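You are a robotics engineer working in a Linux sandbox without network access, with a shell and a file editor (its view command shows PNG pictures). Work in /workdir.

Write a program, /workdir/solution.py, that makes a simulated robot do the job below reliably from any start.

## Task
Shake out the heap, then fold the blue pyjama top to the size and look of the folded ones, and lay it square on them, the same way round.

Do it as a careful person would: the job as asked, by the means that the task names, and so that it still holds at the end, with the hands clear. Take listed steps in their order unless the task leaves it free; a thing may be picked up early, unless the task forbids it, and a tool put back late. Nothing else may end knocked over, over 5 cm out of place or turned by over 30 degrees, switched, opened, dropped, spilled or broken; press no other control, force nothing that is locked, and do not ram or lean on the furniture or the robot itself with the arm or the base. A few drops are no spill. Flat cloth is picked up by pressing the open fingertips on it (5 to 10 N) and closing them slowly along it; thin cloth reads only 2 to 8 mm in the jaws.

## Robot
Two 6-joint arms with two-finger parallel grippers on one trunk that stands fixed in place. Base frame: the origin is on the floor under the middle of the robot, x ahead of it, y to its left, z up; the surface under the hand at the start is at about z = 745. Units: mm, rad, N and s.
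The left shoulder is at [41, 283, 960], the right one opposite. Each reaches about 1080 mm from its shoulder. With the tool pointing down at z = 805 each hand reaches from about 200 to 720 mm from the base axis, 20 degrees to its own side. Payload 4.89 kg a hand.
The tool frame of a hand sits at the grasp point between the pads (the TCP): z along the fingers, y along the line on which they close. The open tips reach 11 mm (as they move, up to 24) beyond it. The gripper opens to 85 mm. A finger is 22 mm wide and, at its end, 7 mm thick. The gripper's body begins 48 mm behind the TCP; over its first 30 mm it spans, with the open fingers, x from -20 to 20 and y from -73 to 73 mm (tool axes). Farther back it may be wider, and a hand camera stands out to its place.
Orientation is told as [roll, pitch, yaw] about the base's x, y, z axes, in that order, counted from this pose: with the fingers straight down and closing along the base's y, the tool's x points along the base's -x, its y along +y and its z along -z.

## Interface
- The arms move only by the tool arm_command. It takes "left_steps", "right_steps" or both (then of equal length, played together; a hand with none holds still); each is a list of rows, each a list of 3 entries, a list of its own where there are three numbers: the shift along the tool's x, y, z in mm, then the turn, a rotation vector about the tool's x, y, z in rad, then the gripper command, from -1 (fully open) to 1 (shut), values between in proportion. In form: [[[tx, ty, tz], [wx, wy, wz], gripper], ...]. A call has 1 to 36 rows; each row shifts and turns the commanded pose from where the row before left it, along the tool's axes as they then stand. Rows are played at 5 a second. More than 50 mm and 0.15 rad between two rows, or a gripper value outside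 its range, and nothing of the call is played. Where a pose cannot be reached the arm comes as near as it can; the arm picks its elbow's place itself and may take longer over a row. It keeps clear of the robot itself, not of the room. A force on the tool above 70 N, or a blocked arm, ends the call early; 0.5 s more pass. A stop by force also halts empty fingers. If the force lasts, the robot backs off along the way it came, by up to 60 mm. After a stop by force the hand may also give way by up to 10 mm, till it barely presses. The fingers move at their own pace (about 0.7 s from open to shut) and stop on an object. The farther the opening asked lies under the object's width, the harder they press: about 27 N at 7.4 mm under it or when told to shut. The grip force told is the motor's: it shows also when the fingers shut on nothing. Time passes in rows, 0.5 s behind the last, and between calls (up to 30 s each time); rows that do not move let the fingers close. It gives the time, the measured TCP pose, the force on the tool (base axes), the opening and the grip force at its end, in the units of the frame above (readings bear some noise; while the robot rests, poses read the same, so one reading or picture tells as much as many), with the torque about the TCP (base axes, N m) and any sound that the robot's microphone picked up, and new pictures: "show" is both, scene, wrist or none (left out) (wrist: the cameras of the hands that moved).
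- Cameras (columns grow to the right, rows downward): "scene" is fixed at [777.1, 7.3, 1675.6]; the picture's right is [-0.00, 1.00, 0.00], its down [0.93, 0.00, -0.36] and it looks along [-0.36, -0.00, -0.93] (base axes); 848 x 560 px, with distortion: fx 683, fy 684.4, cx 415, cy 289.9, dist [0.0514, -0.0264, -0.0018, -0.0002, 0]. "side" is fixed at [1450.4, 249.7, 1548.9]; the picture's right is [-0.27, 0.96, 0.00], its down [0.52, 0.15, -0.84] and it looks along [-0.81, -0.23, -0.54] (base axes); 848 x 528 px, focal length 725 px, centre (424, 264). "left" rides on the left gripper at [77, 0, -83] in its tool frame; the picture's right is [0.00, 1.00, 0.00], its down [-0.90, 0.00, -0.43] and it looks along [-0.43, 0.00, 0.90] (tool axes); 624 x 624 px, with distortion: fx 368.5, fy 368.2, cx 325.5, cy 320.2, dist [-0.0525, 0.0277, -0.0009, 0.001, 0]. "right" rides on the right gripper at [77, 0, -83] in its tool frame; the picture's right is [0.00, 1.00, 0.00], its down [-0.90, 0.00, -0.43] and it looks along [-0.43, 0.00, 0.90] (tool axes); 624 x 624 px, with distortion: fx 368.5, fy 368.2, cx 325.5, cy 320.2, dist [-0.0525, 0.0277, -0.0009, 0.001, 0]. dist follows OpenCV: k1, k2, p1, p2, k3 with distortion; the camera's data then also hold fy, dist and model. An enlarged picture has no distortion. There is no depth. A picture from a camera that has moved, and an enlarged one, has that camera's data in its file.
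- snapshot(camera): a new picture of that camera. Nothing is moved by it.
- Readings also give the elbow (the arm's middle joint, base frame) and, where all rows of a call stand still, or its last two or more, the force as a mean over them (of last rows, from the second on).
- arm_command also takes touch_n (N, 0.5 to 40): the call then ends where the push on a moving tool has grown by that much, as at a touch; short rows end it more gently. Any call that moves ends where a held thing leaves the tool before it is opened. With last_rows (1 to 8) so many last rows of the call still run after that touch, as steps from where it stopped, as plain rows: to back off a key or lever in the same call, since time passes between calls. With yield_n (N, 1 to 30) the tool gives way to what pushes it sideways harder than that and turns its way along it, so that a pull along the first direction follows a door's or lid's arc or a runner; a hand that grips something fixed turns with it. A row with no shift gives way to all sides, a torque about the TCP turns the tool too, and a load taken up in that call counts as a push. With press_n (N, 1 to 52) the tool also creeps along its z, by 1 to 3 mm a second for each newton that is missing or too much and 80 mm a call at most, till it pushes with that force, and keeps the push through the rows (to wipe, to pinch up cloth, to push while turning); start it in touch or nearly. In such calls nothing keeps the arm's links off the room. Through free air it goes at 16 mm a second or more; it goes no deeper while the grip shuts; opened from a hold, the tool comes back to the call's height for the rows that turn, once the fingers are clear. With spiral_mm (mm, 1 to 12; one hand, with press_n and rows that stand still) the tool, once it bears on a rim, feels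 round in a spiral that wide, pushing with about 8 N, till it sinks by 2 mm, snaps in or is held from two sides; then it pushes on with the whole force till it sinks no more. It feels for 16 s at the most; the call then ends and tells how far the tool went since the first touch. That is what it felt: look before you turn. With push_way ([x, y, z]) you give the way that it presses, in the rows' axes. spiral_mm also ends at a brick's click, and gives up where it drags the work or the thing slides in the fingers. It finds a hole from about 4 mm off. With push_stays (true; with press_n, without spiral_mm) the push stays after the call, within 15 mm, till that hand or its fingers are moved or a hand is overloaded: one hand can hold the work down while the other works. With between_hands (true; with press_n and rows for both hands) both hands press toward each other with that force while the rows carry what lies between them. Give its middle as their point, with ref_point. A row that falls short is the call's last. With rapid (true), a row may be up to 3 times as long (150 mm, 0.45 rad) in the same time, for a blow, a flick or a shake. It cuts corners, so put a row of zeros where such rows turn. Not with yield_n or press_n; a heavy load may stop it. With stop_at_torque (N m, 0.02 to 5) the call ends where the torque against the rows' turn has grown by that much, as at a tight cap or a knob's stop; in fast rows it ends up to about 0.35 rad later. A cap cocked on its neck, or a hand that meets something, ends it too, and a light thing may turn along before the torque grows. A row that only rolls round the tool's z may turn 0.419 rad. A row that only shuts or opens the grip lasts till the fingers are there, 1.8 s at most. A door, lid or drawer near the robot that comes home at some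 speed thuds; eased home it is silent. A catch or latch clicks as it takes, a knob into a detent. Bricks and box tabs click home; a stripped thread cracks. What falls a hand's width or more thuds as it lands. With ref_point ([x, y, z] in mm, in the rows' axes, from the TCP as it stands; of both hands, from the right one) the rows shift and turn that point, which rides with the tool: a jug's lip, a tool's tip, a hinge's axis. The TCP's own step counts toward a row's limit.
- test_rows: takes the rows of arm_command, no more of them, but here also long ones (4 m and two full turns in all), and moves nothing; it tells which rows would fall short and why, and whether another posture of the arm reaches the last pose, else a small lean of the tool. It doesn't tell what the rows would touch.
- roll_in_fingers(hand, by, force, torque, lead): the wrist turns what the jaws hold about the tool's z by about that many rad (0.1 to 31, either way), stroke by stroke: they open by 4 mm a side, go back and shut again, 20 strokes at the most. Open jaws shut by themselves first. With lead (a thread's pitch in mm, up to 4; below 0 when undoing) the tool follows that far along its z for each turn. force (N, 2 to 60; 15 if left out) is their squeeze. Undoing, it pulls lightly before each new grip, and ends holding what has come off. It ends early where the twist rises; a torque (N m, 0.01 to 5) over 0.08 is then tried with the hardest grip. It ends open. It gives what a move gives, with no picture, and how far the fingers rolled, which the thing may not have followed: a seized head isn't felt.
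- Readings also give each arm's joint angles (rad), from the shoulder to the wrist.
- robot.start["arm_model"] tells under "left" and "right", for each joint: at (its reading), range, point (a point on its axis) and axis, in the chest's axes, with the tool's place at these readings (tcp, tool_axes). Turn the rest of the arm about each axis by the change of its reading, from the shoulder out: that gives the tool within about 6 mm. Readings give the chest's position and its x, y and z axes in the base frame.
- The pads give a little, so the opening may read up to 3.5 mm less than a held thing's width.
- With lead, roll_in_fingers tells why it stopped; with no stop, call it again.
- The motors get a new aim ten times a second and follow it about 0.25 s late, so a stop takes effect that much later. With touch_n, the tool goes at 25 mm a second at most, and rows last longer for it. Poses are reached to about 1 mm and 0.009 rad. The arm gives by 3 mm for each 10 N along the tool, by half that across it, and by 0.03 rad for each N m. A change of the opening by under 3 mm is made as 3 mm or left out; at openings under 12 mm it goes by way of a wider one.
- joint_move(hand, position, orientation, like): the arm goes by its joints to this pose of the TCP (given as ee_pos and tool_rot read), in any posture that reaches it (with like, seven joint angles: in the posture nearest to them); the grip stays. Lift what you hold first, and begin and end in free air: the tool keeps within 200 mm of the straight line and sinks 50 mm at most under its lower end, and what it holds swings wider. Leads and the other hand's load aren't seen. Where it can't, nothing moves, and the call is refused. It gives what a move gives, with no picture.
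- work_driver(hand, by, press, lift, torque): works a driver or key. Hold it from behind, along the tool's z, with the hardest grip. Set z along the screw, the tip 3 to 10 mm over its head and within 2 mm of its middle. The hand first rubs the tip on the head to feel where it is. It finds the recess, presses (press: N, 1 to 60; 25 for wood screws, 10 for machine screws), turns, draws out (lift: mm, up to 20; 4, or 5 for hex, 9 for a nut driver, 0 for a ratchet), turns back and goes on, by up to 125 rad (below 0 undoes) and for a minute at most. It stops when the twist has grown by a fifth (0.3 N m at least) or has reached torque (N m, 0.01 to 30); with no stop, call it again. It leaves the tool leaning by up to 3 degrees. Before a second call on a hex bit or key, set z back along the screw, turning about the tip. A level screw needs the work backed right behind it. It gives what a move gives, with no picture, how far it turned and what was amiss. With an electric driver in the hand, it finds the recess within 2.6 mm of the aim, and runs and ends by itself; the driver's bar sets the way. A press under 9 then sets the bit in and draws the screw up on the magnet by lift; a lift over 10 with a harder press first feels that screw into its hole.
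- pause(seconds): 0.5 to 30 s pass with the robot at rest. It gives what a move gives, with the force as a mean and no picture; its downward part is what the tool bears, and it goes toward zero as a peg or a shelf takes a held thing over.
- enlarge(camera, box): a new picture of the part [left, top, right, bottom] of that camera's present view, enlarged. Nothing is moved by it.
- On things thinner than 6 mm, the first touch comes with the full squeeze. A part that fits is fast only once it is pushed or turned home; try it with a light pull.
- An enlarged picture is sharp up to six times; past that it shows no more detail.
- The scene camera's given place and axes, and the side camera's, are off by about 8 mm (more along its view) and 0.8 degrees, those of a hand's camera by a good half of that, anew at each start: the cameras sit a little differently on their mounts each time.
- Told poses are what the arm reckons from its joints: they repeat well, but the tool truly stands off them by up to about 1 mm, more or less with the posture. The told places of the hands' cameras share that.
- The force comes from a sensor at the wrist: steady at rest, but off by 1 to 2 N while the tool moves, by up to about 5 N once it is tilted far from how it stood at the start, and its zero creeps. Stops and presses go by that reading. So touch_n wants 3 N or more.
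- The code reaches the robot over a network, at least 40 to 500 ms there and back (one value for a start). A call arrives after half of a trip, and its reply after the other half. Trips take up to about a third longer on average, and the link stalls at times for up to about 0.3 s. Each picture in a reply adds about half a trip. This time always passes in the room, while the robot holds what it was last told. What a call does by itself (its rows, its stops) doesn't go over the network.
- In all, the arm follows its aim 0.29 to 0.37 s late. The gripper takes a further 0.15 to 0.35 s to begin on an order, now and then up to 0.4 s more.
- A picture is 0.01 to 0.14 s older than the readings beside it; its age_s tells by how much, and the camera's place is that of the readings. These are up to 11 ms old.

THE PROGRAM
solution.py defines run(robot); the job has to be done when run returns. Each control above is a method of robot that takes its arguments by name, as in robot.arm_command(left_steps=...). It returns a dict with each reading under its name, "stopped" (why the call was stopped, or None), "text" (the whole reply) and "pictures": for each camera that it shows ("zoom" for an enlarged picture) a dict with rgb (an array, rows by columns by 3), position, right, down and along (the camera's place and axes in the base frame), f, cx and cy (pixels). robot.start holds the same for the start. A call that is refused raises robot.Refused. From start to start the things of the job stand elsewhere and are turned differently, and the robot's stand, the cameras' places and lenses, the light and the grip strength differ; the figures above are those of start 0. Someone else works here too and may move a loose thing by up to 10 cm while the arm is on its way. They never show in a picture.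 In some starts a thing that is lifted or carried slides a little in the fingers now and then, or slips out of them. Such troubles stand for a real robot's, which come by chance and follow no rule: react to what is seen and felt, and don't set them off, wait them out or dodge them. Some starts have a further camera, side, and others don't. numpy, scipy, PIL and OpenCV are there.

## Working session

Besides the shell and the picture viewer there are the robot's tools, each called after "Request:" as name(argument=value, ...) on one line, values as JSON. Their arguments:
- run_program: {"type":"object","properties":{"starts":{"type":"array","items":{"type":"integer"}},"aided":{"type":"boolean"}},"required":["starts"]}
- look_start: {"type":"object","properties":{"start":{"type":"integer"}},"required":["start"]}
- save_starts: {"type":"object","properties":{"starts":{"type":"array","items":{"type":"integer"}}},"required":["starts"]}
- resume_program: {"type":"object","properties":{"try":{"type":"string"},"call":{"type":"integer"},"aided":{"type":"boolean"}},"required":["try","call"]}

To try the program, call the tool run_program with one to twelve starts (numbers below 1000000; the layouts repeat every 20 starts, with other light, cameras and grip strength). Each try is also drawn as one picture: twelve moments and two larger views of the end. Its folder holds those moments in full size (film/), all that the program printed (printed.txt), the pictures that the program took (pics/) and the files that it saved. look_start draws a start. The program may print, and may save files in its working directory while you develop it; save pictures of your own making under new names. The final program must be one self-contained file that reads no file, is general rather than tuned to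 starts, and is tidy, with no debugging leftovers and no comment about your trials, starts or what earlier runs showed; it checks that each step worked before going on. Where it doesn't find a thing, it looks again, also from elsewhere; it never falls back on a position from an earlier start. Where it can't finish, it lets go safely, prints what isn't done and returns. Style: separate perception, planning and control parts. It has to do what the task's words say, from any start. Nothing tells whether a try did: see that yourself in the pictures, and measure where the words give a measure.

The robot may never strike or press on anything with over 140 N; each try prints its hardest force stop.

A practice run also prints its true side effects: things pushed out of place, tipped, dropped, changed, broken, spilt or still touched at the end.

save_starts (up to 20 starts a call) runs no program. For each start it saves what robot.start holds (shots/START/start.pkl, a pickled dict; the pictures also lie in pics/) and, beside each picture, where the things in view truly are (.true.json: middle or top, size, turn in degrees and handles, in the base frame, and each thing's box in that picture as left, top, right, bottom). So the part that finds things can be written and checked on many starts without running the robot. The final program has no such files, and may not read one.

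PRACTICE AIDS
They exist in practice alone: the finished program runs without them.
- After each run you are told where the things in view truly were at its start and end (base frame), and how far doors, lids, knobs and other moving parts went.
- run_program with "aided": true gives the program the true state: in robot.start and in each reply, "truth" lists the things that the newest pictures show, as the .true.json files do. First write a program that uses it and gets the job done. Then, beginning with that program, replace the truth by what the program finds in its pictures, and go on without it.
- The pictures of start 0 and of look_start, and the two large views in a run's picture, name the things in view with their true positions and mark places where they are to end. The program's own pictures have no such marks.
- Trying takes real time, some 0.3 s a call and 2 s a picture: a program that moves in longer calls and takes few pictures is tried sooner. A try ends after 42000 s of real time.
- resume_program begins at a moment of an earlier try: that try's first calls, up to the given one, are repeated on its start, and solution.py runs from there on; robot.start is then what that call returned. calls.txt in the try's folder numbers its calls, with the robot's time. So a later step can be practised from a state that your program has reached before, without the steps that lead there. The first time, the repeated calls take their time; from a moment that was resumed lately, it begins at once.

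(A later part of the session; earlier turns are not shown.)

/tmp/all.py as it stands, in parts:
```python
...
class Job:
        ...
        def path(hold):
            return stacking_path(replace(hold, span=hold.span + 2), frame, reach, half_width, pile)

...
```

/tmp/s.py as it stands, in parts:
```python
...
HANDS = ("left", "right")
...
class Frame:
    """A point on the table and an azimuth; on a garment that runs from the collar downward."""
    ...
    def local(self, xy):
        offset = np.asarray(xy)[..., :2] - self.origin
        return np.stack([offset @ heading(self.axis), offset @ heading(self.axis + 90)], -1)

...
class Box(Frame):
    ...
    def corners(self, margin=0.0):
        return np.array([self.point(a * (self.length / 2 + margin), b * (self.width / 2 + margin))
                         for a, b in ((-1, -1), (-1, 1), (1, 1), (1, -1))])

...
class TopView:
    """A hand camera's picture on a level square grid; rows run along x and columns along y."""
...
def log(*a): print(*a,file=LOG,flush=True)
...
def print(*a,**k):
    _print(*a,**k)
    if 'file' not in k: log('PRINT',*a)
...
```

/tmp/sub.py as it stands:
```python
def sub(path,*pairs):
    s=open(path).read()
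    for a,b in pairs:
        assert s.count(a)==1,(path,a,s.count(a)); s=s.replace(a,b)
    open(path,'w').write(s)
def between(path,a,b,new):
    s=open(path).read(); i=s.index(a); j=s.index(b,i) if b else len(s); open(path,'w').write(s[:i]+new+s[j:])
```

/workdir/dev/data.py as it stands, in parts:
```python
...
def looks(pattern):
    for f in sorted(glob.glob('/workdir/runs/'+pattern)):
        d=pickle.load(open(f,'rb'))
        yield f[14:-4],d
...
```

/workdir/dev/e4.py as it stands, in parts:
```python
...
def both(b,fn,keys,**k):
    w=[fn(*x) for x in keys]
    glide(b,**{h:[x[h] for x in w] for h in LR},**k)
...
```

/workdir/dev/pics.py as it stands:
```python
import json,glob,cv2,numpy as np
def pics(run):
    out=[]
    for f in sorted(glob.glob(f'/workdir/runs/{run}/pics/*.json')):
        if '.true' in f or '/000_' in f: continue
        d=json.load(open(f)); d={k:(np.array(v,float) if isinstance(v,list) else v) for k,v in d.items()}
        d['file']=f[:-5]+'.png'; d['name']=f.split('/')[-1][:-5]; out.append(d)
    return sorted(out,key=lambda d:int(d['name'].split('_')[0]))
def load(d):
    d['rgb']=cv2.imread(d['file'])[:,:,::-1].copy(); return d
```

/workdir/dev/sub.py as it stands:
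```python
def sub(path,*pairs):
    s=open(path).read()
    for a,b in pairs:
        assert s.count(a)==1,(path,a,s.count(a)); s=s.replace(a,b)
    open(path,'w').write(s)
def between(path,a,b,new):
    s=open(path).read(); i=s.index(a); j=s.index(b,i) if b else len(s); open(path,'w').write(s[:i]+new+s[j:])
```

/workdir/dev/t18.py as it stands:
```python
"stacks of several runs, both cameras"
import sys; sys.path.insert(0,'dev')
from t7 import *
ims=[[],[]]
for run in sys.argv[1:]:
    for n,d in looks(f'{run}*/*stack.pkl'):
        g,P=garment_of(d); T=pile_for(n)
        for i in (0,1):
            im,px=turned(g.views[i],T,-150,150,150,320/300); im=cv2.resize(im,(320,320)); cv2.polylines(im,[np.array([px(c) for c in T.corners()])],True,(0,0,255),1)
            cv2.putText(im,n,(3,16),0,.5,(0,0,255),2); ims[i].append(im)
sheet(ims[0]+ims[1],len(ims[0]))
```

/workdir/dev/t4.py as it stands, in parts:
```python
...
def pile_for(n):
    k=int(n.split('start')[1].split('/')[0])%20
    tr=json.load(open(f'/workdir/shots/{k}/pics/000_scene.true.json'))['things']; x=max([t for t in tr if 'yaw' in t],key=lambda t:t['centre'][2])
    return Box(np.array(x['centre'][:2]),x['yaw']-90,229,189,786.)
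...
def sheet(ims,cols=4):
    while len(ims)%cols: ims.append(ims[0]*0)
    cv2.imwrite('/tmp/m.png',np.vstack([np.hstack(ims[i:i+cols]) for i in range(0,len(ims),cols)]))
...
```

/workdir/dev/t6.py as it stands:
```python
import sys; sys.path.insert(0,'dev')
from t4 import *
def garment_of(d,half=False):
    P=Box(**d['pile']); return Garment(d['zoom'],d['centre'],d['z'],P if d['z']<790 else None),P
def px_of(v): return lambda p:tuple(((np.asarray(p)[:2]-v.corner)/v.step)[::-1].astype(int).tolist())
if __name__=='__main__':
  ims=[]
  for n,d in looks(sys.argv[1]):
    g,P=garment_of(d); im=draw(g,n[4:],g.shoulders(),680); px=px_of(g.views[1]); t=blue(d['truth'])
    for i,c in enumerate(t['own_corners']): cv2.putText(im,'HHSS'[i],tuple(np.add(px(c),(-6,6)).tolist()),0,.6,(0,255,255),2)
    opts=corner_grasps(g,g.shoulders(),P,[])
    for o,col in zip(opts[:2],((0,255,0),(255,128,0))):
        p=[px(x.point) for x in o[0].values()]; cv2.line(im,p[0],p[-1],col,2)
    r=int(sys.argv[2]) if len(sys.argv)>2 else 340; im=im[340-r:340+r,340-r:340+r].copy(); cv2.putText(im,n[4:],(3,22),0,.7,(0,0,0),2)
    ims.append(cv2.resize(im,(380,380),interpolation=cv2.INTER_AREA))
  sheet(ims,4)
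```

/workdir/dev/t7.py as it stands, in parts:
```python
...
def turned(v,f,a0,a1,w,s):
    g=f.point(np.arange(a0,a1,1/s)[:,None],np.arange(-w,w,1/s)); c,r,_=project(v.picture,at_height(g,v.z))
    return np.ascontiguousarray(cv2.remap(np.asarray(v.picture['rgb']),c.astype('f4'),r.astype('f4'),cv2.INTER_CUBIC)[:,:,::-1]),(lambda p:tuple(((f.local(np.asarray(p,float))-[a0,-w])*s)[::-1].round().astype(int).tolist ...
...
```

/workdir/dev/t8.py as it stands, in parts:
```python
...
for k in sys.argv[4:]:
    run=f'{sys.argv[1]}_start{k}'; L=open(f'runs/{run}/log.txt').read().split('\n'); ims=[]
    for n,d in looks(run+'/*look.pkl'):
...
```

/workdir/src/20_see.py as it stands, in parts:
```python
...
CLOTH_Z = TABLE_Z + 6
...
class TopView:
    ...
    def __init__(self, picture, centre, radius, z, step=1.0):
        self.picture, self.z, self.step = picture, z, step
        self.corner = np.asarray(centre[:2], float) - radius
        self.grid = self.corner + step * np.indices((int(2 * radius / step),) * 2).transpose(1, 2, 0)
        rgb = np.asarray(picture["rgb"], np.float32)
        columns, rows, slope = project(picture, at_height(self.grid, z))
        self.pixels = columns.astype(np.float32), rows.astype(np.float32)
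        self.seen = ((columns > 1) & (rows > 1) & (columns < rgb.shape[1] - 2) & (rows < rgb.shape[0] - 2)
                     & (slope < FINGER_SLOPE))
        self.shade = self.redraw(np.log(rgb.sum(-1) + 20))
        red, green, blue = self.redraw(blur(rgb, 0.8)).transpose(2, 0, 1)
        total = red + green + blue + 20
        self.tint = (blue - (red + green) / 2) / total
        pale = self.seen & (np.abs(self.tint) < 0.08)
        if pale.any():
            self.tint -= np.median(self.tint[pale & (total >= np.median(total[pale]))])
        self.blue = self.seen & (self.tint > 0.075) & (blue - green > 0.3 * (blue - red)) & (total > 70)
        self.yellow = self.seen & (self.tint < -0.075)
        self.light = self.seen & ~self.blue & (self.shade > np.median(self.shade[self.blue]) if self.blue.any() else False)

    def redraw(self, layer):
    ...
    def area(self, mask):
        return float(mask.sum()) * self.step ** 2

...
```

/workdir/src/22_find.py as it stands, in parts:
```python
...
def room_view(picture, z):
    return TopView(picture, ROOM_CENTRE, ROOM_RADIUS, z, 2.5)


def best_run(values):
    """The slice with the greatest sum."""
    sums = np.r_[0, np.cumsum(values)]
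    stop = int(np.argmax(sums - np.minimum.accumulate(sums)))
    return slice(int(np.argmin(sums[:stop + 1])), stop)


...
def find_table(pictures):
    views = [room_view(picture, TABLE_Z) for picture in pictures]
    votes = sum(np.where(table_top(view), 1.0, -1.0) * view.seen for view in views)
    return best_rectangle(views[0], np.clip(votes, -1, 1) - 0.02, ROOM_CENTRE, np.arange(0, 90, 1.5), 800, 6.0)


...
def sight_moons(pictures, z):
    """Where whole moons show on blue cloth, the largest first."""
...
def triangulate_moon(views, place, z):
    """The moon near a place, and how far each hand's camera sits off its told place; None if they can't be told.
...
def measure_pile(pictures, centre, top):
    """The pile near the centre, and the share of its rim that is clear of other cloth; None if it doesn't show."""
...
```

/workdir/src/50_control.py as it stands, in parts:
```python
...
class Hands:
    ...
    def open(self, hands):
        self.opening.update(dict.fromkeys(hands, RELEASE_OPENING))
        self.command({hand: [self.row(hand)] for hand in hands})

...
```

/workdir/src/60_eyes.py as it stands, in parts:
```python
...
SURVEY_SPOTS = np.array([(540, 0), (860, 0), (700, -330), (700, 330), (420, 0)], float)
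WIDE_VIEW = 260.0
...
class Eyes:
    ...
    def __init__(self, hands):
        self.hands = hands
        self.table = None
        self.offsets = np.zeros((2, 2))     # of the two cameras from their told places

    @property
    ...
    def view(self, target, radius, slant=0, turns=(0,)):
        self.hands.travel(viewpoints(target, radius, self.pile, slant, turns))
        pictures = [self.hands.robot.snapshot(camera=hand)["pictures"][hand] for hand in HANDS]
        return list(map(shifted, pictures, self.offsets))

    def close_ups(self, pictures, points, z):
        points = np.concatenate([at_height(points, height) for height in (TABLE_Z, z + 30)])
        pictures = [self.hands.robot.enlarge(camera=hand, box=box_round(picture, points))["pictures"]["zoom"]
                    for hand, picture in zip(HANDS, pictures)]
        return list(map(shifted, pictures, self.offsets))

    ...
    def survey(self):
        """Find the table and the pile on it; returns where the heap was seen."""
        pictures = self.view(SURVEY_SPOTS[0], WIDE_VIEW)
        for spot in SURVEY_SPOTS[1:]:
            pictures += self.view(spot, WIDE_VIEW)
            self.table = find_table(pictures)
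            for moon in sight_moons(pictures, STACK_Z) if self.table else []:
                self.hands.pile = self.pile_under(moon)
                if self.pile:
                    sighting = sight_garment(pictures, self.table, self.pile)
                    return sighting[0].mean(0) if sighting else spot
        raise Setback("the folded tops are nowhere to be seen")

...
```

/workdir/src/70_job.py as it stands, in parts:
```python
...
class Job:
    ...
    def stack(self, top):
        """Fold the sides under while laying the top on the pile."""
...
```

Request:
save_starts(starts=[1000,1001,1002,1003,1004,1005,1006,1007,1008,1009,1010,1011,1012,1013,1014,1015,1016,1017,1018,1019])

```text
shots/1000: start.pkl, pics/000_scene.true.json, pics/000_right.true.json, pics/000_left.true.json, pics/000_side.true.json
shots/1001: start.pkl, pics/000_scene.true.json, pics/000_right.true.json, pics/000_left.true.json, pics/000_side.true.json
shots/1002: start.pkl, pics/000_scene.true.json, pics/000_right.true.json, pics/000_left.true.json, pics/000_side.true.json
shots/1003: start.pkl, pics/000_scene.true.json, pics/000_right.true.json, pics/000_left.true.json, pics/000_side.true.json
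shots/1004: start.pkl, pics/000_scene.true.json, pics/000_right.true.json, pics/000_left.true.json, pics/000_side.true.json
shots/1005: start.pkl, pics/000_scene.true.json, pics/000_right.true.json, pics/000_left.true.json, pics/000_side.true.json
shots/1006: start.pkl, pics/000_scene.true.json, pics/000_right.true.json, pics/000_left.true.json, pics/000_side.true.json
shots/1007: start.pkl, pics/000_scene.true.json, pics/000_right.true.json, pics/000_left.true.json, pics/000_side.true.json
shots/1008: start.pkl, pics/000_scene.true.json, pics/000_right.true.json, pics/000_left.true.json, pics/000_side.true.json
shots/1009: start.pkl, pics/000_scene.true.json, pics/000_right.true.json, pics/000_left.true.json, pics/000_side.true.json
shots/1010: start.pkl, pics/000_scene.true.json, pics/000_right.true.json, pics/000_left.true.json, pics/000_side.true.json
shots/1011: start.pkl, pics/000_scene.true.json, pics/000_right.true.json, pics/000_left.true.json, pics/000_side.true.json
shots/1012: start.pkl, pics/000_scene.true.json, pics/000_right.true.json, pics/000_left.true.json, pics/000_side.true.json
shots/1013: start.pkl, pics/000_scene.true.json, pics/000_right.true.json, pics/000_left.true.json, pics/000_side.true.json
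shots/1014: start.pkl, pics/000_scene.true.json, pics/000_right.true.json, pics/000_left.true.json, pics/000_side.true.json
shots/1015: start.pkl, pics/000_scene.true.json, pics/000_right.true.json, pics/000_left.true.json, pics/000_side.true.json
shots/1016: start.pkl, pics/000_scene.true.json, pics/000_right.true.json, pics/000_left.true.json, pics/000_side.true.json
shots/1017: start.pkl, pics/000_scene.true.json, pics/000_right.true.json, pics/000_left.true.json, pics/000_side.true.json
shots/1018: start.pkl, pics/000_scene.true.json, pics/000_right.true.json, pics/000_left.true.json, pics/000_side.true.json
shots/1019: start.pkl, pics/000_scene.true.json, pics/000_right.true.json, pics/000_left.true.json, pics/000_side.true.json
```

Request:
save_starts(starts=[1021,1041,1061,1081,1101,1121,1023,1043,1063,1083,1031,1051,1071,1091,1039,1059,1079,1027,1047,1038])

```text
shots/1021: start.pkl, pics/000_scene.true.json, pics/000_right.true.json, pics/000_left.true.json, pics/000_side.true.json
shots/1041: start.pkl, pics/000_scene.true.json, pics/000_right.true.json, pics/000_left.true.json, pics/000_side.true.json
shots/1061: start.pkl, pics/000_scene.true.json, pics/000_right.true.json, pics/000_left.true.json, pics/000_side.true.json
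shots/1081: start.pkl, pics/000_scene.true.json, pics/000_right.true.json, pics/000_left.true.json, pics/000_side.true.json
shots/1101: start.pkl, pics/000_scene.true.json, pics/000_right.true.json, pics/000_left.true.json, pics/000_side.true.json
shots/1121: start.pkl, pics/000_scene.true.json, pics/000_right.true.json, pics/000_left.true.json, pics/000_side.true.json
shots/1023: start.pkl, pics/000_scene.true.json, pics/000_right.true.json, pics/000_left.true.json, pics/000_side.true.json
shots/1043: start.pkl, pics/000_scene.true.json, pics/000_right.true.json, pics/000_left.true.json, pics/000_side.true.json
shots/1063: start.pkl, pics/000_scene.true.json, pics/000_right.true.json, pics/000_left.true.json, pics/000_side.true.json
shots/1083: start.pkl, pics/000_scene.true.json, pics/000_right.true.json, pics/000_left.true.json, pics/000_side.true.json
shots/1031: start.pkl, pics/000_scene.true.json, pics/000_right.true.json, pics/000_left.true.json, pics/000_side.true.json
shots/1051: start.pkl, pics/000_scene.true.json, pics/000_right.true.json, pics/000_left.true.json, pics/000_side.true.json
shots/1071: start.pkl, pics/000_scene.true.json, pics/000_right.true.json, pics/000_left.true.json, pics/000_side.true.json
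shots/1091: start.pkl, pics/000_scene.true.json, pics/000_right.true.json, pics/000_left.true.json, pics/000_side.true.json
shots/1039: start.pkl, pics/000_scene.true.json, pics/000_right.true.json, pics/000_left.true.json, pics/000_side.true.json
shots/1059: start.pkl, pics/000_scene.true.json, pics/000_right.true.json, pics/000_left.true.json, pics/000_side.true.json
shots/1079: start.pkl, pics/000_scene.true.json, pics/000_right.true.json, pics/000_left.true.json, pics/000_side.true.json
shots/1027: start.pkl, pics/000_scene.true.json, pics/000_right.true.json, pics/000_left.true.json, pics/000_side.true.json
shots/1047: start.pkl, pics/000_scene.true.json, pics/000_right.true.json, pics/000_left.true.json, pics/000_side.true.json
shots/1038: start.pkl, pics/000_scene.true.json, pics/000_right.true.json, pics/000_left.true.json, pics/000_side.true.json
```

```bash
cd /workdir; cat > dev/expo.py <<'E'
import glob,cv2,numpy as np,re,sys
seen={}
for d in sorted(glob.glob('runs/*_start*')+glob.glob('shots/*')):
    k=int(re.findall(r'\d+',d)[-1])
    if k in seen or not glob.glob(d+'/pics/000_left.png'): continue
    r={}
    for c in('left','right'):
        im=cv2.imread(f'{d}/pics/000_{c}.png').astype(int); b,g,R=im.transpose(2,0,1); m=(b-R>20)&(b-g>.3*(b-R))|((b>250)&(b-R>20))
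        if m.sum()>1500: r[c]=(*np.median(im[m],0)[::-1],(b[m]>250).mean())
    seen[k]=(d,r)
print(len(seen))
A=[(*r[c],k,c,d) for k,(d,r) in seen.items() for c in r]
A.sort(reverse=True)
print(len(A),np.percentile([a[0] for a in A],[0,1,5,25,50,75,95,99,100]))
for a in A[:int(sys.argv[1])]+A[-6:]: print('%.0f %.0f %.0f clip %.2f %d %s %s'%a)
E
python3 dev/expo.py 12
```

```text
136
272 [ 43.    70.    76.55  87.    96.   107.   126.   140.29 206.  ]
206 253 254 clip 0.78 261 left runs/023_start261
190 204 212 clip 0.00 1021 left shots/1021
141 180 232 clip 0.06 111 left runs/011_start111
140 178 222 clip 0.04 234 right runs/016_start234
135 174 216 clip 0.00 1007 left shots/1007
130 170 222 clip 0.00 1015 left shots/1015
130 165 206 clip 0.00 120 left runs/012_start120
129 164 217 clip 0.00 181 right runs/013_start181
127 175 227 clip 0.05 6 left runs/003_start6
127 167 214 clip 0.00 103 left runs/011_start103
127 163 212 clip 0.00 134 left runs/012_start134
127 152 187 clip 0.00 196 left runs/013_start196
70 94 127 clip 0.00 7 left runs/003_start7
70 91 121 clip 0.00 242 right runs/016_start242
70 90 113 clip 0.00 110 right runs/011_start110
70 89 109 clip 0.00 1008 right shots/1008
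66 80 102 clip 0.00 181 left runs/013_start181
43 65 90 clip 0.00 19 left shots/19
```

```bash
cd /workdir; python3 - <<'E'
import cv2,numpy as np
f=['shots/1021/pics/000_left.png','shots/1021/pics/000_right.png','shots/19/pics/000_left.png','runs/011_start111/pics/000_left.png','runs/013_start181/pics/000_left.png']
cv2.imwrite('/tmp/m.png',np.hstack([cv2.resize(cv2.imread(x),(340,340),interpolation=cv2.INTER_AREA) for x in f]))
E
ls -la /tmp/m.png
```

```text
-rw-r--r-- 1 agent agent 714033 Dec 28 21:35 /tmp/m.png
```

View /tmp/m.png

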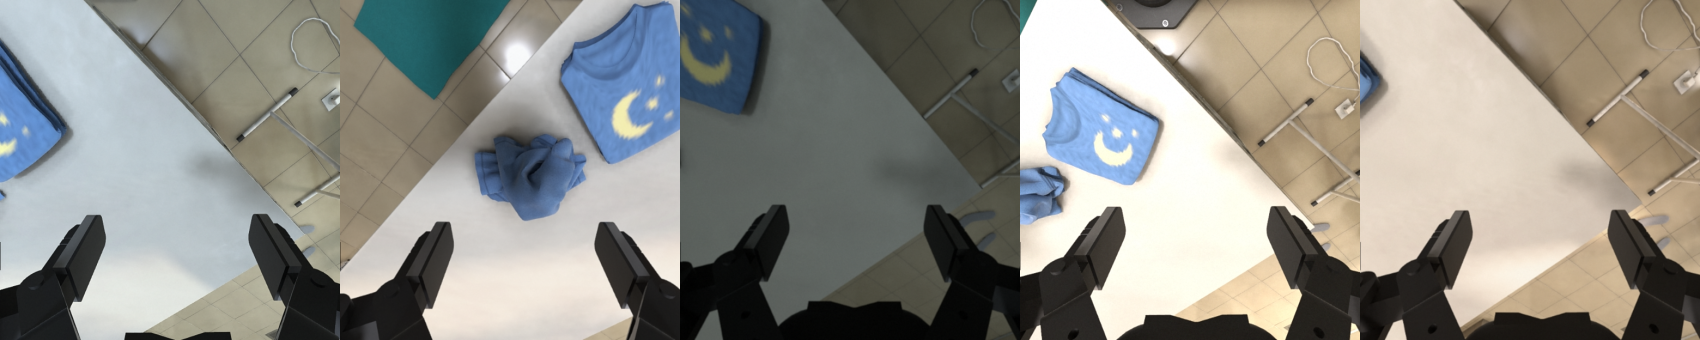

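```bash
cd /workdir; cat > /tmp/p.py <<'E'
import sys; sys.path.insert(0,'dev')
from sub import *
sub('src/20_see.py',
 ("        self.yellow = self.seen & (self.tint < -0.075)\n","        self.yellow = self.seen & (self.tint < -0.075)\n        self.washed_out = blue > 250\n"))
sub('src/22_find.py',
 ("def best_run(values):",'''def usable_cameras(pictures):
    """The two cameras to go by, given pairs of their pictures; one that shows the cloth far better serves as both."""
    views = [room_view(picture, CLOTH_Z) for picture in pictures]
    areas = sum(np.array([view.area(view.blue & ~view.washed_out & left.seen & right.seen) for view in (left, right)])
                for left, right in zip(views[::2], views[1::2]))
    return (HANDS[areas.argmax()],) * 2 if areas.min() < 0.6 * areas.max() - 5000 else HANDS


def best_run(values):'''))
sub('src/60_eyes.py',
 ("        self.offsets = np.zeros((2, 2))     # of the two cameras from their told places\n",
  "        self.cameras = HANDS\n        self.offsets = np.zeros((2, 2))     # of the two cameras from their told places\n"),
 ('["pictures"][hand] for hand in HANDS]','["pictures"][hand] for hand in self.cameras]'),
 ("for hand, picture in zip(HANDS, pictures)]","for hand, picture in zip(self.cameras, pictures)]"))
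between('src/60_eyes.py',"        pictures = self.view(SURVEY_SPOTS[0], WIDE_VIEW)\n","            self.table = find_table(pictures)\n",
'''        pictures = []
        for spots in np.split(SURVEY_SPOTS, [2, 3, 4]):
            self.cameras, self.offsets = HANDS, np.zeros((2, 2))
            pictures += [picture for spot in spots for picture in self.view(spot, WIDE_VIEW)]
            self.cameras = usable_cameras(pictures)
''')
sub('src/60_eyes.py',("if sighting else spot\n","if sighting else spots[-1]\n"))
E
python3 /tmp/p.py; sed -n 35,62p src/60_eyes.py; cat dev/t4.py | head -30
cat > /tmp/d.py <<'E'
import sys; sys.path.insert(0,'dev')
from t4 import *
from pics import *
def gain(p,g): return {**p,'rgb':np.clip(p['rgb']*float(g)+np.random.randn(*p['rgb'].shape)*(g<1),0,255).astype('u1')}
for run in sorted(glob.glob('runs/023_*')+glob.glob('runs/016_*')):
    run=run[5:]; P=[load(p) for p in pics(run)[:10]]; k=int(run.split('start')[1])%20
    tr=json.load(open(f'shots/{k}/pics/000_scene.true.json'))['things']; x=max([t for t in tr if 'yaw' in t],key=lambda t:t['centre'][2]); T=Frame(np.array(x['centre'][:2]),x['yaw']-90)
    views=[room_view(p,CLOTH_Z) for p in P[:4]]
    areas=sum(np.array([v.area(v.blue&~v.washed_out&l.seen&r.seen) for v in(l,r)]) for l,r in zip(views[::2],views[1::2]))
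    line=f"{run} {usable_cameras(P[:4])[0][0]}{usable_cameras(P[:4])[1][0]} {areas[0]/areas[1]:.2f}"
    for name,V in (('both',[P[4:6],P[6:8],P[8:10]]),('L',[[P[i]]*2 for i in(4,6,8)]),('R',[[P[i]]*2 for i in(5,7,9)]),('darkL',[[gain(P[i],.42),P[i+1]] for i in(4,6,8)])):
        moon=sight_moons(P[:4],785)[0]; fix=triangulate_moon(V,moon,785)
        f=fix and measure_pile(list(map(shifted,V[-1],fix[1])),fix[0][:2],float(fix[0][2]))
        line+=f' | {name} '+(f"{T.local(f[0].origin).round().astype(int)} {f[0].axis-T.axis:.0f} {f[0].length:.0f}x{f[0].width:.0f} z{f[0].top:.0f} {f[1]:.2f}" if f else 'None')
    print(line,flush=True)
E
timeout 560 python3 /tmp/d.py
```

```text
        return list(map(shifted, pictures, self.offsets))

    def view_pile(self, pile):
        return self.close_ups(self.view(pile.origin, 190), pile.corners(50), pile.top)

    def survey(self):
        """Find the table and the pile on it; returns where the heap was seen."""
        pictures = []
        for spots in np.split(SURVEY_SPOTS, [2, 3, 4]):
            self.cameras, self.offsets = HANDS, np.zeros((2, 2))
            pictures += [picture for spot in spots for picture in self.view(spot, WIDE_VIEW)]
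            self.cameras = usable_cameras(pictures)
            self.table = find_table(pictures)
            for moon in sight_moons(pictures, STACK_Z) if self.table else []:
                self.hands.pile = self.pile_under(moon)
                if self.pile:
                    sighting = sight_garment(pictures, self.table, self.pile)
                    return sighting[0].mean(0) if sighting else spots[-1]
        raise Setback("the folded tops are nowhere to be seen")

    def pile_under(self, moon):
        """The pile that bears this moon, with its height, or None. The moon also tells the cameras' offsets."""
        views = [self.view(moon, 190, 22), self.view(moon, 190, 0, (90, 60, 0)), self.view(moon, 190, -10)]
        fix = triangulate_moon(views, moon, STACK_Z)
        if fix is None:
            return None
        place, offsets = fix
        self.offsets = self.offsets + offsets
import sys,cv2,numpy as np,json,time
sys.path.insert(0,'dev'); from data import *
globals().update(load_src())
def pile_for(n):
    k=int(n.split('start')[1].split('/')[0])%20
    tr=json.load(open(f'/workdir/shots/{k}/pics/000_scene.true.json'))['things']; x=max([t for t in tr if 'yaw' in t],key=lambda t:t['centre'][2])
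    return Box(np.array(x['centre'][:2]),x['yaw']-90,229,189,786.)
def draw(g,title,sh=None,size=470):
    v=g.views[1]; im=np.ascontiguousarray(v.redraw(np.asarray(v.picture['rgb']))[:,:,::-1]); px=lambda p:tuple(((np.asarray(p)[:2]-v.corner)/v.step)[::-1].astype(int).tolist())
    for p,s in zip(g.contour,g.stitched): cv2.circle(im,px(p),2 if s else 0,(0,255,0) if s else (255,255,255),-1)
    for c in g.corners: cv2.circle(im,px(c.point),5,(0,0,255),-1); cv2.line(im,px(c.point),px(c.point+30*heading(c.outward)),(0,0,255),2); cv2.putText(im,'%.2f'%c.sharpness,px(c.point+45*heading(c.outward)),0,.6,(0,0,255),2)
    if sh:
        cv2.line(im,px(sh.frame.point(0,-115)),px(sh.frame.point(0,115)),(255,0,255),2); cv2.line(im,px(sh.frame.origin),px(sh.frame.point(200,0)),(255,0,255),2); title+=' up%d %.1f'%(sh.face_up,sh.misfit)
    cv2.putText(im,title,(3,22),0,.8,(0,0,0),4); cv2.putText(im,title,(3,22),0,.8,(0,255,255),2); return cv2.resize(im,(size,size),interpolation=cv2.INTER_AREA)
def sheet(ims,cols=4):
    while len(ims)%cols: ims.append(ims[0]*0)
    cv2.imwrite('/tmp/m.png',np.vstack([np.hstack(ims[i:i+cols]) for i in range(0,len(ims),cols)]))
if __name__=='__main__':
  ims=[]
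  for pat in sys.argv[1:]:
    for n,d in looks(pat):
        t=blue(d['truth']); pics=d.get('zoom') or d['pictures']; t0=time.time()
        g=Garment([pics[h] for h in HANDS],np.array(t['centre'][:2]),pile_for(n)); t1=time.time(); sh=g.shoulders(); t2=time.time()
        per=[find_shoulders(v,m) for v,m in zip(g.views,g.masks)]
        print(n,round(g.openness,2),t['lies_open'],[p and round(p.misfit,1) for p in per],sh and sh.frame.local(np.array(t['neck'])).round(),round(t1-t0,2),round(t2-t1,2))
        ims.append(draw(g,n[4:],sh,376))
  sheet(ims,5)
016_start221 lr 1.05 | both [ 2 -2] 0 214x178 z779 1.00 | L [4 4] -0 218x190 z780 0.98 | R [ 2 -2] 1 216x176 z780 1.00 | darkL [ 2 -1] 1 214x178 z779 1.00
016_start222 lr 1.11 | both [ 2 -3] 0 210x176 z781 1.00 | L [4 0] -0 216x181 z781 1.00 | R [ 2 -3] 1 214x176 z779 1.00 | darkL [ 2 -3] 1 210x176 z781 1.00
016_start224 lr 1.05 | both [3 0] 0 214x179 z779 1.00 | L [8 2] -1 218x185 z782 1.00 | R [ 1 -2] 0 214x179 z781 1.00 | darkL [4 0] 0 213x178 z779 1.00
016_start226 lr 1.03 | both [1 0] 0 220x184 z781 1.00 | L [2 3] -0 222x188 z782 1.00 | R [ 0 -1] 0 223x183 z783 1.00 | darkL [1 1] 0 220x183 z781 1.00
016_start230 lr 1.03 | both [ 3 -1] 1 214x178 z780 1.00 | L [6 1] -0 218x185 z781 1.00 | R [ 2 -2] 0 216x179 z780 1.00 | darkL [ 3 -1] 1 214x178 z780 1.00
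016_start232 lr 1.02 | both [ 3 -1] -0 210x178 z781 1.00 | L [ 4 -1] -1 215x182 z781 1.00 | R [ 0 -2] -0 218x180 z781 1.00 | darkL [ 3 -1] -0 211x178 z781 1.00
016_start233 lr 1.05 | both [ 4 -1] 1 215x180 z782 1.00 | L [ 4 -1] 0 218x183 z781 1.00 | R [ 2 -1] 0 221x182 z781 1.00 | darkL [ 4 -1] 1 215x180 z782 1.00
016_start234 lr 1.04 | both [ 4 -3] 0 212x179 z782 1.00 | L [ 6 -2] 0 217x182 z781 1.00 | R [ 2 -3] -0 216x178 z781 1.00 | darkL [ 4 -3] 1 214x178 z782 1.00
016_start236 lr 1.04 | both [1 0] 1 216x178 z780 1.00 | L [4 5] -1 221x190 z781 1.00 | R [ 1 -1] 0 215x178 z781 1.00 | darkL [1 0] 1 216x178 z780 1.00
016_start241 lr 1.03 | both [4 0] -0 214x180 z781 1.00 | L [6 3] -1 216x186 z781 0.98 | R [2 0] -0 218x182 z781 1.00 | darkL [5 0] -0 213x180 z781 1.00
016_start242 lr 1.01 | both [4 0] -0 214x180 z781 1.00 | L [5 0] -0 216x181 z781 1.00 | R [ 1 -1] 0 222x182 z780 1.00 | darkL [5 1] 1 213x180 z781 1.00
016_start244 lr 1.06 | both [ 2 -1] 0 218x181 z780 1.00 | L [6 1] -1 220x186 z781 1.00 | R [ 1 -2] 1 218x180 z782 1.00 | darkL [ 3 -1] 0 216x180 z780 1.00
023_start260 lr 1.00 | both [ 3 -2] -0 215x180 z781 1.00 | L [3 0] -1 220x185 z780 1.00 | R [ 3 -2] -0 218x180 z781 1.00 | darkL [ 3 -2] 0 215x179 z781 1.00
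023_start261 rr 0.36 | both None | L None | R [1 1] 1 224x185 z781 1.00 | darkL None
023_start262 lr 1.03 | both [5 1] 0 216x182 z780 1.00 | L [7 0] -0 218x182 z781 1.00 | R [0 0] 1 222x184 z781 1.00 | darkL [4 1] 0 214x181 z780 1.00
023_start263 lr 1.05 | both [4 1] -1 213x181 z779 1.00 | L [6 1] -1 216x183 z780 1.00 | R [0 1] 0 220x182 z780 1.00 | darkL [4 2] 1 212x180 z779 1.00
023_start264 lr 1.05 | both [ 5 -2] 0 212x180 z781 1.00 | L [ 6 -2] -1 216x186 z780 1.00 | R [ 1 -2] 0 218x182 z780 0.98 | darkL [ 5 -1] 0 212x179 z780 1.00
023_start265 lr 1.00 | both [1 0] 1 214x176 z779 1.00 | L [5 4] -1 220x188 z780 1.00 | R [1 0] 0 214x175 z781 1.00 | darkL [2 0] 1 215x176 z779 1.00
023_start266 lr 1.03 | both [ 5 -1] -0 214x180 z780 1.00 | L [7 1] -1 218x186 z780 1.00 | R [ 3 -1] -0 218x180 z781 1.00 | darkL [6 0] -0 216x179 z780 1.00
023_start267 lr 1.02 | both [ 3 -1] 0 216x182 z783 1.00 | L [4 0] 0 220x186 z781 1.00 | R [ 1 -1] -0 221x182 z782 1.00 | darkL [ 2 -2] 0 216x182 z783 1.00
023_start268 lr 1.05 | both [3 0] 0 214x178 z780 1.00 | L [5 3] -1 218x186 z780 1.00 | R [ 2 -2] 0 217x179 z781 1.00 | darkL [3 0] 0 214x178 z780 1.00
023_start269 lr 1.05 | both [3 1] 0 218x180 z780 1.00 | L [5 2] -0 219x184 z780 1.00 | R [ 2 -1] -1 220x182 z781 1.00 | darkL [3 0] -0 216x182 z780 1.00
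023_start270 lr 1.03 | both [6 0] -1 214x180 z781 1.00 | L [7 1] -1 218x183 z782 1.00 | R [3 0] 0 218x180 z782 1.00 | darkL [6 0] -1 214x180 z781 1.00
023_start271 lr 0.99 | both [4 0] 0 214x178 z779 1.00 | L [7 0] -1 218x181 z779 1.00 | R [ 1 -1] -0 218x178 z780 1.00 | darkL [4 0] -0 213x179 z779 1.00
```

```bash
cd /workdir; python3 dev/t7.py '023_*/*stack.pkl' 4 2>&1 | sed 's/np.float64//g; s/array//g' | cut -c1-260; python3 dev/t18.py 023_start262 023_start266 023_start269 023_start270 023_start260 023_start271 && echo ok; grep -h "HALF\|_half" runs/023_start*/log.txt | cut -c1-150
```

```text
Traceback (most recent call last):
  File "/workdir/dev/t7.py", line 10, in <module>
    g,P=garment_of(d); t=blue(d['truth']); fr=g.front and (g.front.frame,g.front.outline); stack='stack' in n; T=pile_for(n)
                         ~~~~^^^^^^^^^^^^
  File "/workdir/dev/data.py", line 2, in blue
    def blue(truth): return [x for x in truth if x['name'].startswith('blue')][0]
                                        ^^^^^
TypeError: 'NoneType' object is not iterable
ok
06_half open 0.44 shoulders ([687, -269], 47, np.True_, np.float64(2.9)) print ([666, -296], 47) neck 0.92
HALF fold 223 collar 0 hem 63 slope 0.03 True
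09_half open 0.50 shoulders ([908, -20], 155, np.True_, np.float64(4.9)) print ([922, -28], 155) neck 1.0
HALF fold 217 collar -14 hem 35 slope -0.02 False
09_half open 0.47 shoulders None print ([965, -60], 159) neck 0.99
HALF fold 201 collar -14 hem 3 slope -0.02 False
06_half open 0.46 shoulders ([822, 132], 131, np.True_, np.float64(7.5)) print ([824, 117], 130) neck 1.0
HALF fold 214 collar -13 hem 28 slope -0.05 False
08_half open 0.45 shoulders ([852, 150], 130, np.True_, np.float64(6.3)) print ([859, 143], 133) neck 1.0
HALF fold 208 collar -17 hem 15 slope 0.03 False
06_half open 0.47 shoulders ([973, -25], 164, np.True_, np.float64(4.5)) print ([985, -32], 162) neck 1.0
HALF fold 219 collar -18 hem 39 slope -0.04 False
06_half open 0.43 shoulders None print ([753, -278], 56) neck 1.0
HALF fold 216 collar 0 hem 47 slope -0.00 True
06_half open 0.42 shoulders ([748, 53], 30, np.True_, np.float64(3.7)) print ([713, 32], 29) neck 0.85
HALF fold 223 collar 0 hem 62 slope 0.00 True
08_half open 0.43 shoulders ([814, 198], 133, np.True_, np.float64(8.5)) print ([825, 190], 135) neck 1.0
HALF fold 203 collar -14 hem 5 slope -0.01 False
06_half open 0.45 shoulders None print ([827, 50], 132) neck 1.0
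HALF fold 206 collar -17 hem 12 slope -0.03 False
08_half open 0.45 shoulders ([940, -5], 154, np.True_, np.float64(8.4)) print ([950, 4], 155) neck 1.0
HALF fold 207 collar -21 hem 14 slope -0.06 False
```

View /tmp/m.png

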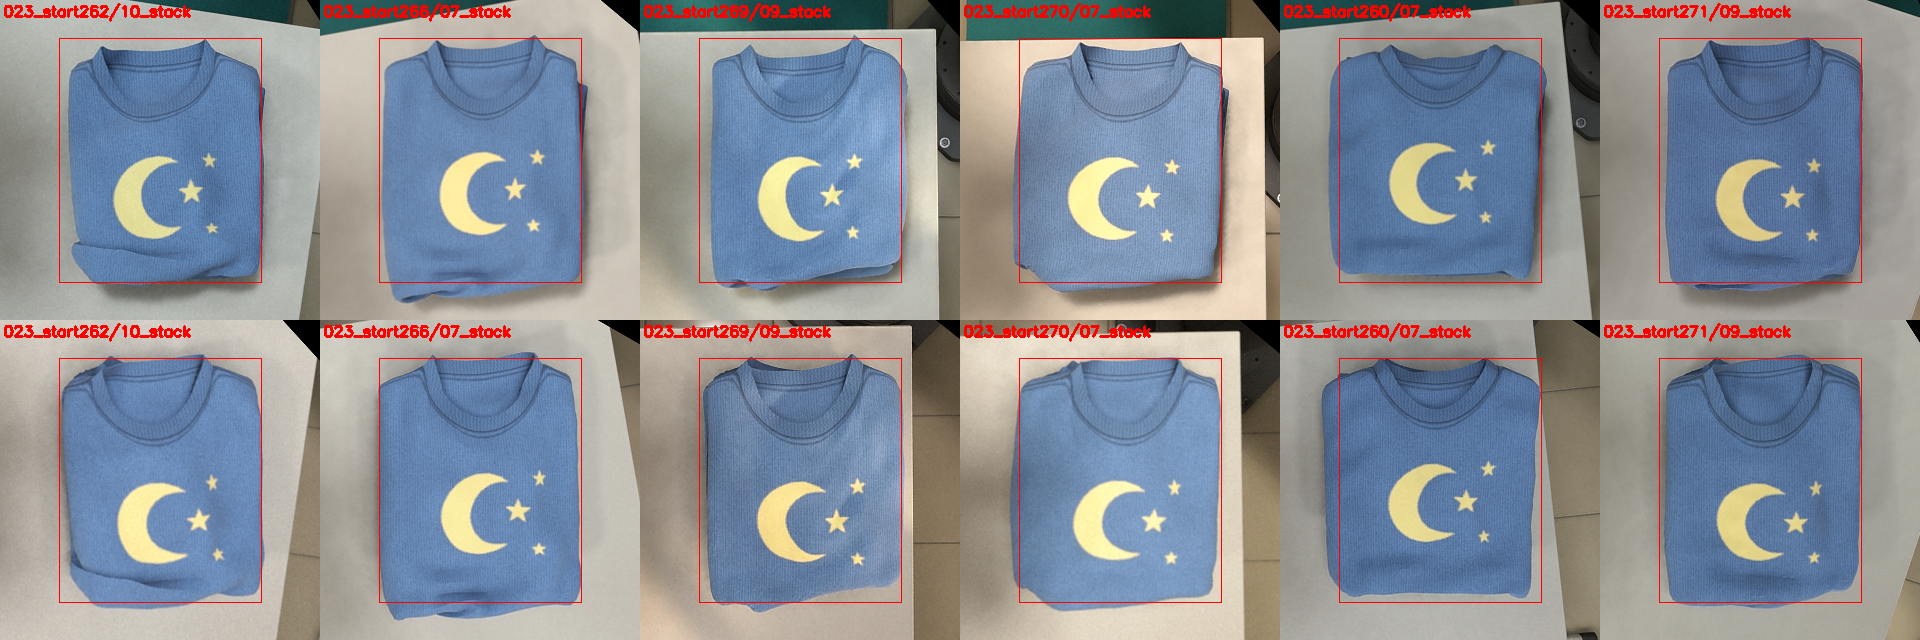

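```bash
cd /workdir; ls runs/023_start262/film runs/023_start266/film | tr '\n' ' '; python3 - <<'E'
import cv2,numpy as np,glob
ims=[]
for k in (262,266,269,270,264,263):
    im=cv2.imread(f'runs/023_start{k}/film.png')[600:1000]
    a=im[:,:640]; b=im[:,760:1160]
    def crop(x,s):
        m=(x[...,0].astype(int)-x[...,2]>35)&(x[...,0]<235)&(x[...,1]<170)&(x[...,0].astype(int)-x[...,1]>15); n,l,st,c=cv2.connectedComponentsWithStats(m.astype('u1')); i=1+st[1:,4].argmax(); cx,cy=c[i].astype(int); cx=np.clip(cx,s,x.shape[1]-s); cy=np.clip(cy,s,x.shape[0]-s)
        return cv2.resize(x[cy-s:cy+s,cx-s:cx+s],(310,310),interpolation=cv2.INTER_CUBIC)
    f=cv2.imread(sorted(glob.glob(f'runs/023_start{k}/film/*'))[-1]); g=cv2.imread(sorted(glob.glob(f'runs/023_start{k}/film/*'))[-2])
    c=np.vstack([crop(f,110),crop(g,130)]); cv2.putText(c,str(k),(3,18),0,.7,(0,0,255),2); ims.append(c)
cv2.imwrite('/tmp/m.png',np.hstack(ims))
E
grep -A14 "STEP stack" runs/023_start262/log.txt | tail -3 | cut -c1-200; for k in 260 262 263 264 265 266 267 268 269 270 271; do echo $k $(grep -B8 "_stack" runs/023_start$k/log.txt | grep touch_n | tail -1 | cut -c1-110); done
```

```text
runs/023_start262/film: 00_0s.png 01_18s.png 02_41s.png 03_59s.png 04_77s.png 05_102s.png 06_126s.png 07_165s.png 08_198s.png 09_236s.png 10_296s.png 11_331s.png  runs/023_start266/film: 00_0s.png 01_15s.png 02_33s.png 03_44s.png 04_55s.png 05_68s.png 06_86s.png 07_100s.png 08_113s.png 09_127s.png 10_157s.png 11_176s.png    route [{'l': ([614, 73, 1040], -126, [-6, -6]), 'r': ([541, -28, 1040], 54, [0, 0])}, {'l': ([663, 38, 1000], -126, [0, -12]), 'r': ([589, -63, 1000], 54, [0, 0])}, {'l': ([679, 26, 984], -126, [-6
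   t 308.3 5947 14 l:[716, 5, 962] F[-0.9, -1.0, 0.3] w5.1 f14.9 r:[642, -102, 963] F[0.8, 1.6, -0.9] w4.4 f24.7 
   t 312.1 6040 13 l:[516, 144, 825] F[0.2, -0.3, 2.2] w4.8 f24.9 r:[444, 42, 827] F[1.5, 0.1, -0.1] w4.4 f24.7 
260 t 179.6 4025 12 touch_n r:[619, 47, 819] F[0.0, -0.3, 3.5] w29.9 f0.2 stopped in row 12 (right hand): the f
262 t 325.0 6238 12 touch_n r:[638, 65, 823] F[-0.1, -0.4, 3.2] w30.4 f0.0 stopped in row 12 (right hand): the
263 t 295.2 6399 12 touch_n r:[685, 33, 818] F[-0.1, -0.6, 3.2] w30.0 f1.1 stopped in row 12 (right hand): the
264 t 160.7 3538 12 touch_n r:[644, -55, 818] F[-0.9, 0.1, 3.5] w30.4 f0.1 stopped in row 12 (right hand): the
265 t 256.4 5658 12 touch_n r:[695, -14, 819] F[0.3, -0.5, 2.8] w30.1 f0.3 stopped in row 12 (right hand): the
266 t 172.1 3924 12 touch_n r:[662, 21, 821] F[-2.1, 1.4, 4.2] w30.4 f0.0 stopped in row 12 (right hand): the f
267 t 169.2 3792 12 touch_n r:[658, 84, 820] F[-0.6, -1.0, 3.8] w30.4 f0.1 stopped in row 12 (right hand): the
268 t 171.9 3840 12 touch_n r:[659, 25, 820] F[0.0, -0.3, 4.0] w29.6 f0.0 stopped in row 12 (right hand): the f
269 t 293.0 5883 12 touch_n r:[603, 47, 820] F[0.1, 0.6, 3.9] w29.6 f0.2 stopped in row 12 (right hand): the fo
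270 t 188.0 4007 12 touch_n r:[538, -32, 820] F[-0.5, -0.5, 3.9] w30.4 f0.2 stopped in row 12 (right hand): the
271 t 316.7 5740 12 touch_n r:[644, 44, 821] F[-1.1, -0.1, 3.1] w30.0 f0.1 stopped in row 12 (right hand): the
```

View /tmp/m.png

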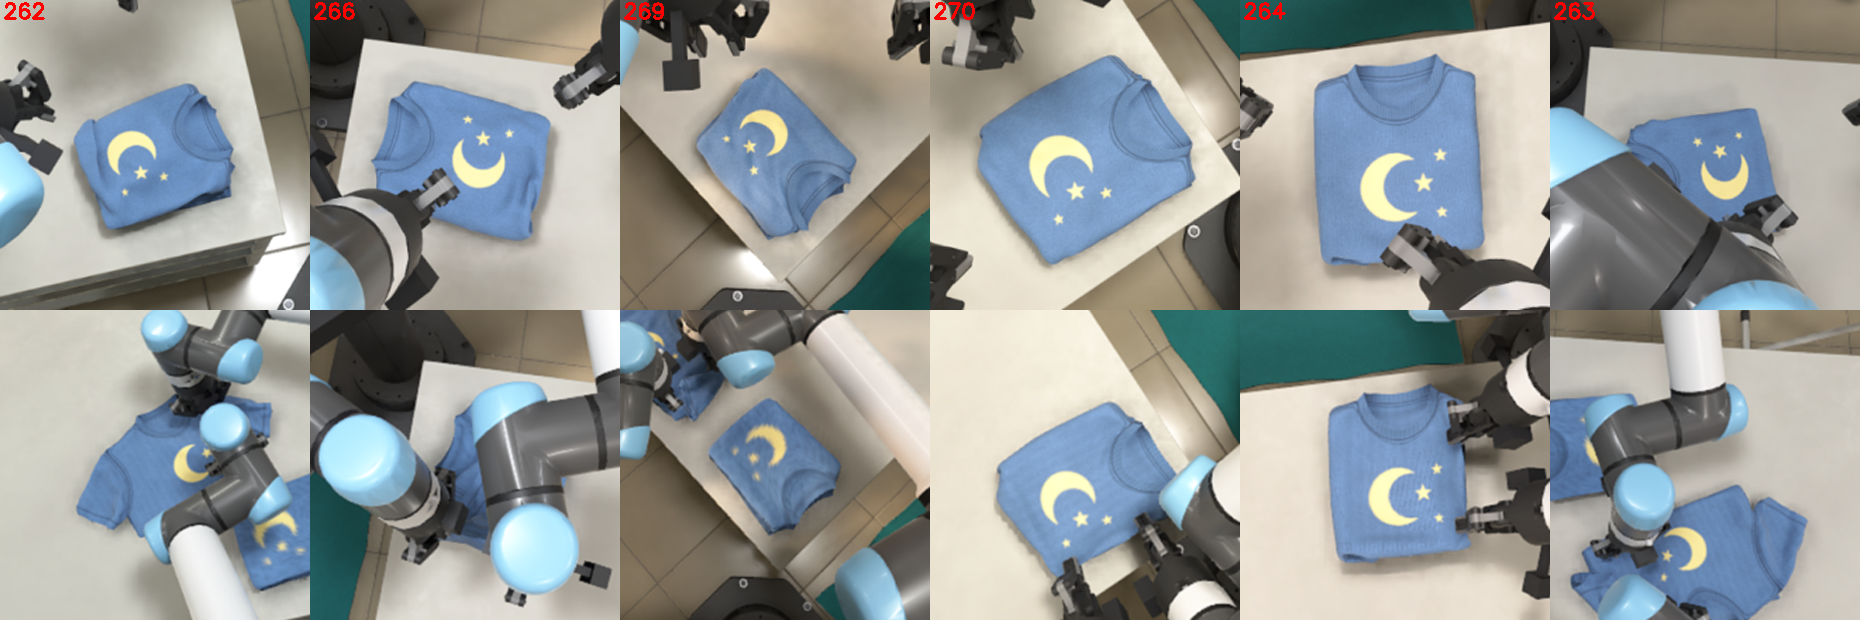

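```bash
cd /workdir; cat > dev/t19.py <<'E'
"stacks sorted by the face that was pinched"
import sys,re; sys.path.insert(0,'dev')
from t7 import *
want=sys.argv[1]; ims=[]
for pat in sys.argv[3:]:
  for n,d in looks(pat+'*/*stack.pkl'):
    run,name=n.split('/'); L=open(f'runs/{run}/log.txt').read(); L=L[:L.index(name)]
    up=re.findall(r'_look open [\d.]+ shoulders \(\[.*?\], -?\d+, (?:np\.)?(True|False)',L)[-1]
    if up!=want: continue
    v=TopView(d['zoom'][1],d['centre'],100,d['z']); T=pile_for(n); im,px=turned(v,T,-140,140,125,1.0); cv2.polylines(im,[np.array([px(c) for c in T.corners()])],True,(0,0,255),1)
    cv2.putText(im,run.replace('start',''),(3,16),0,.55,(0,0,255),2); ims.append(im)
print(len(ims)); sheet(ims,int(sys.argv[2]))
E
python3 dev/t19.py True 7 012 013 014 015 016 023 && cp /tmp/m.png /tmp/m1.png; python3 dev/t19.py False 7 014 015 016 && cp /tmp/m.png /tmp/m2.png
```

```text
13
18
```

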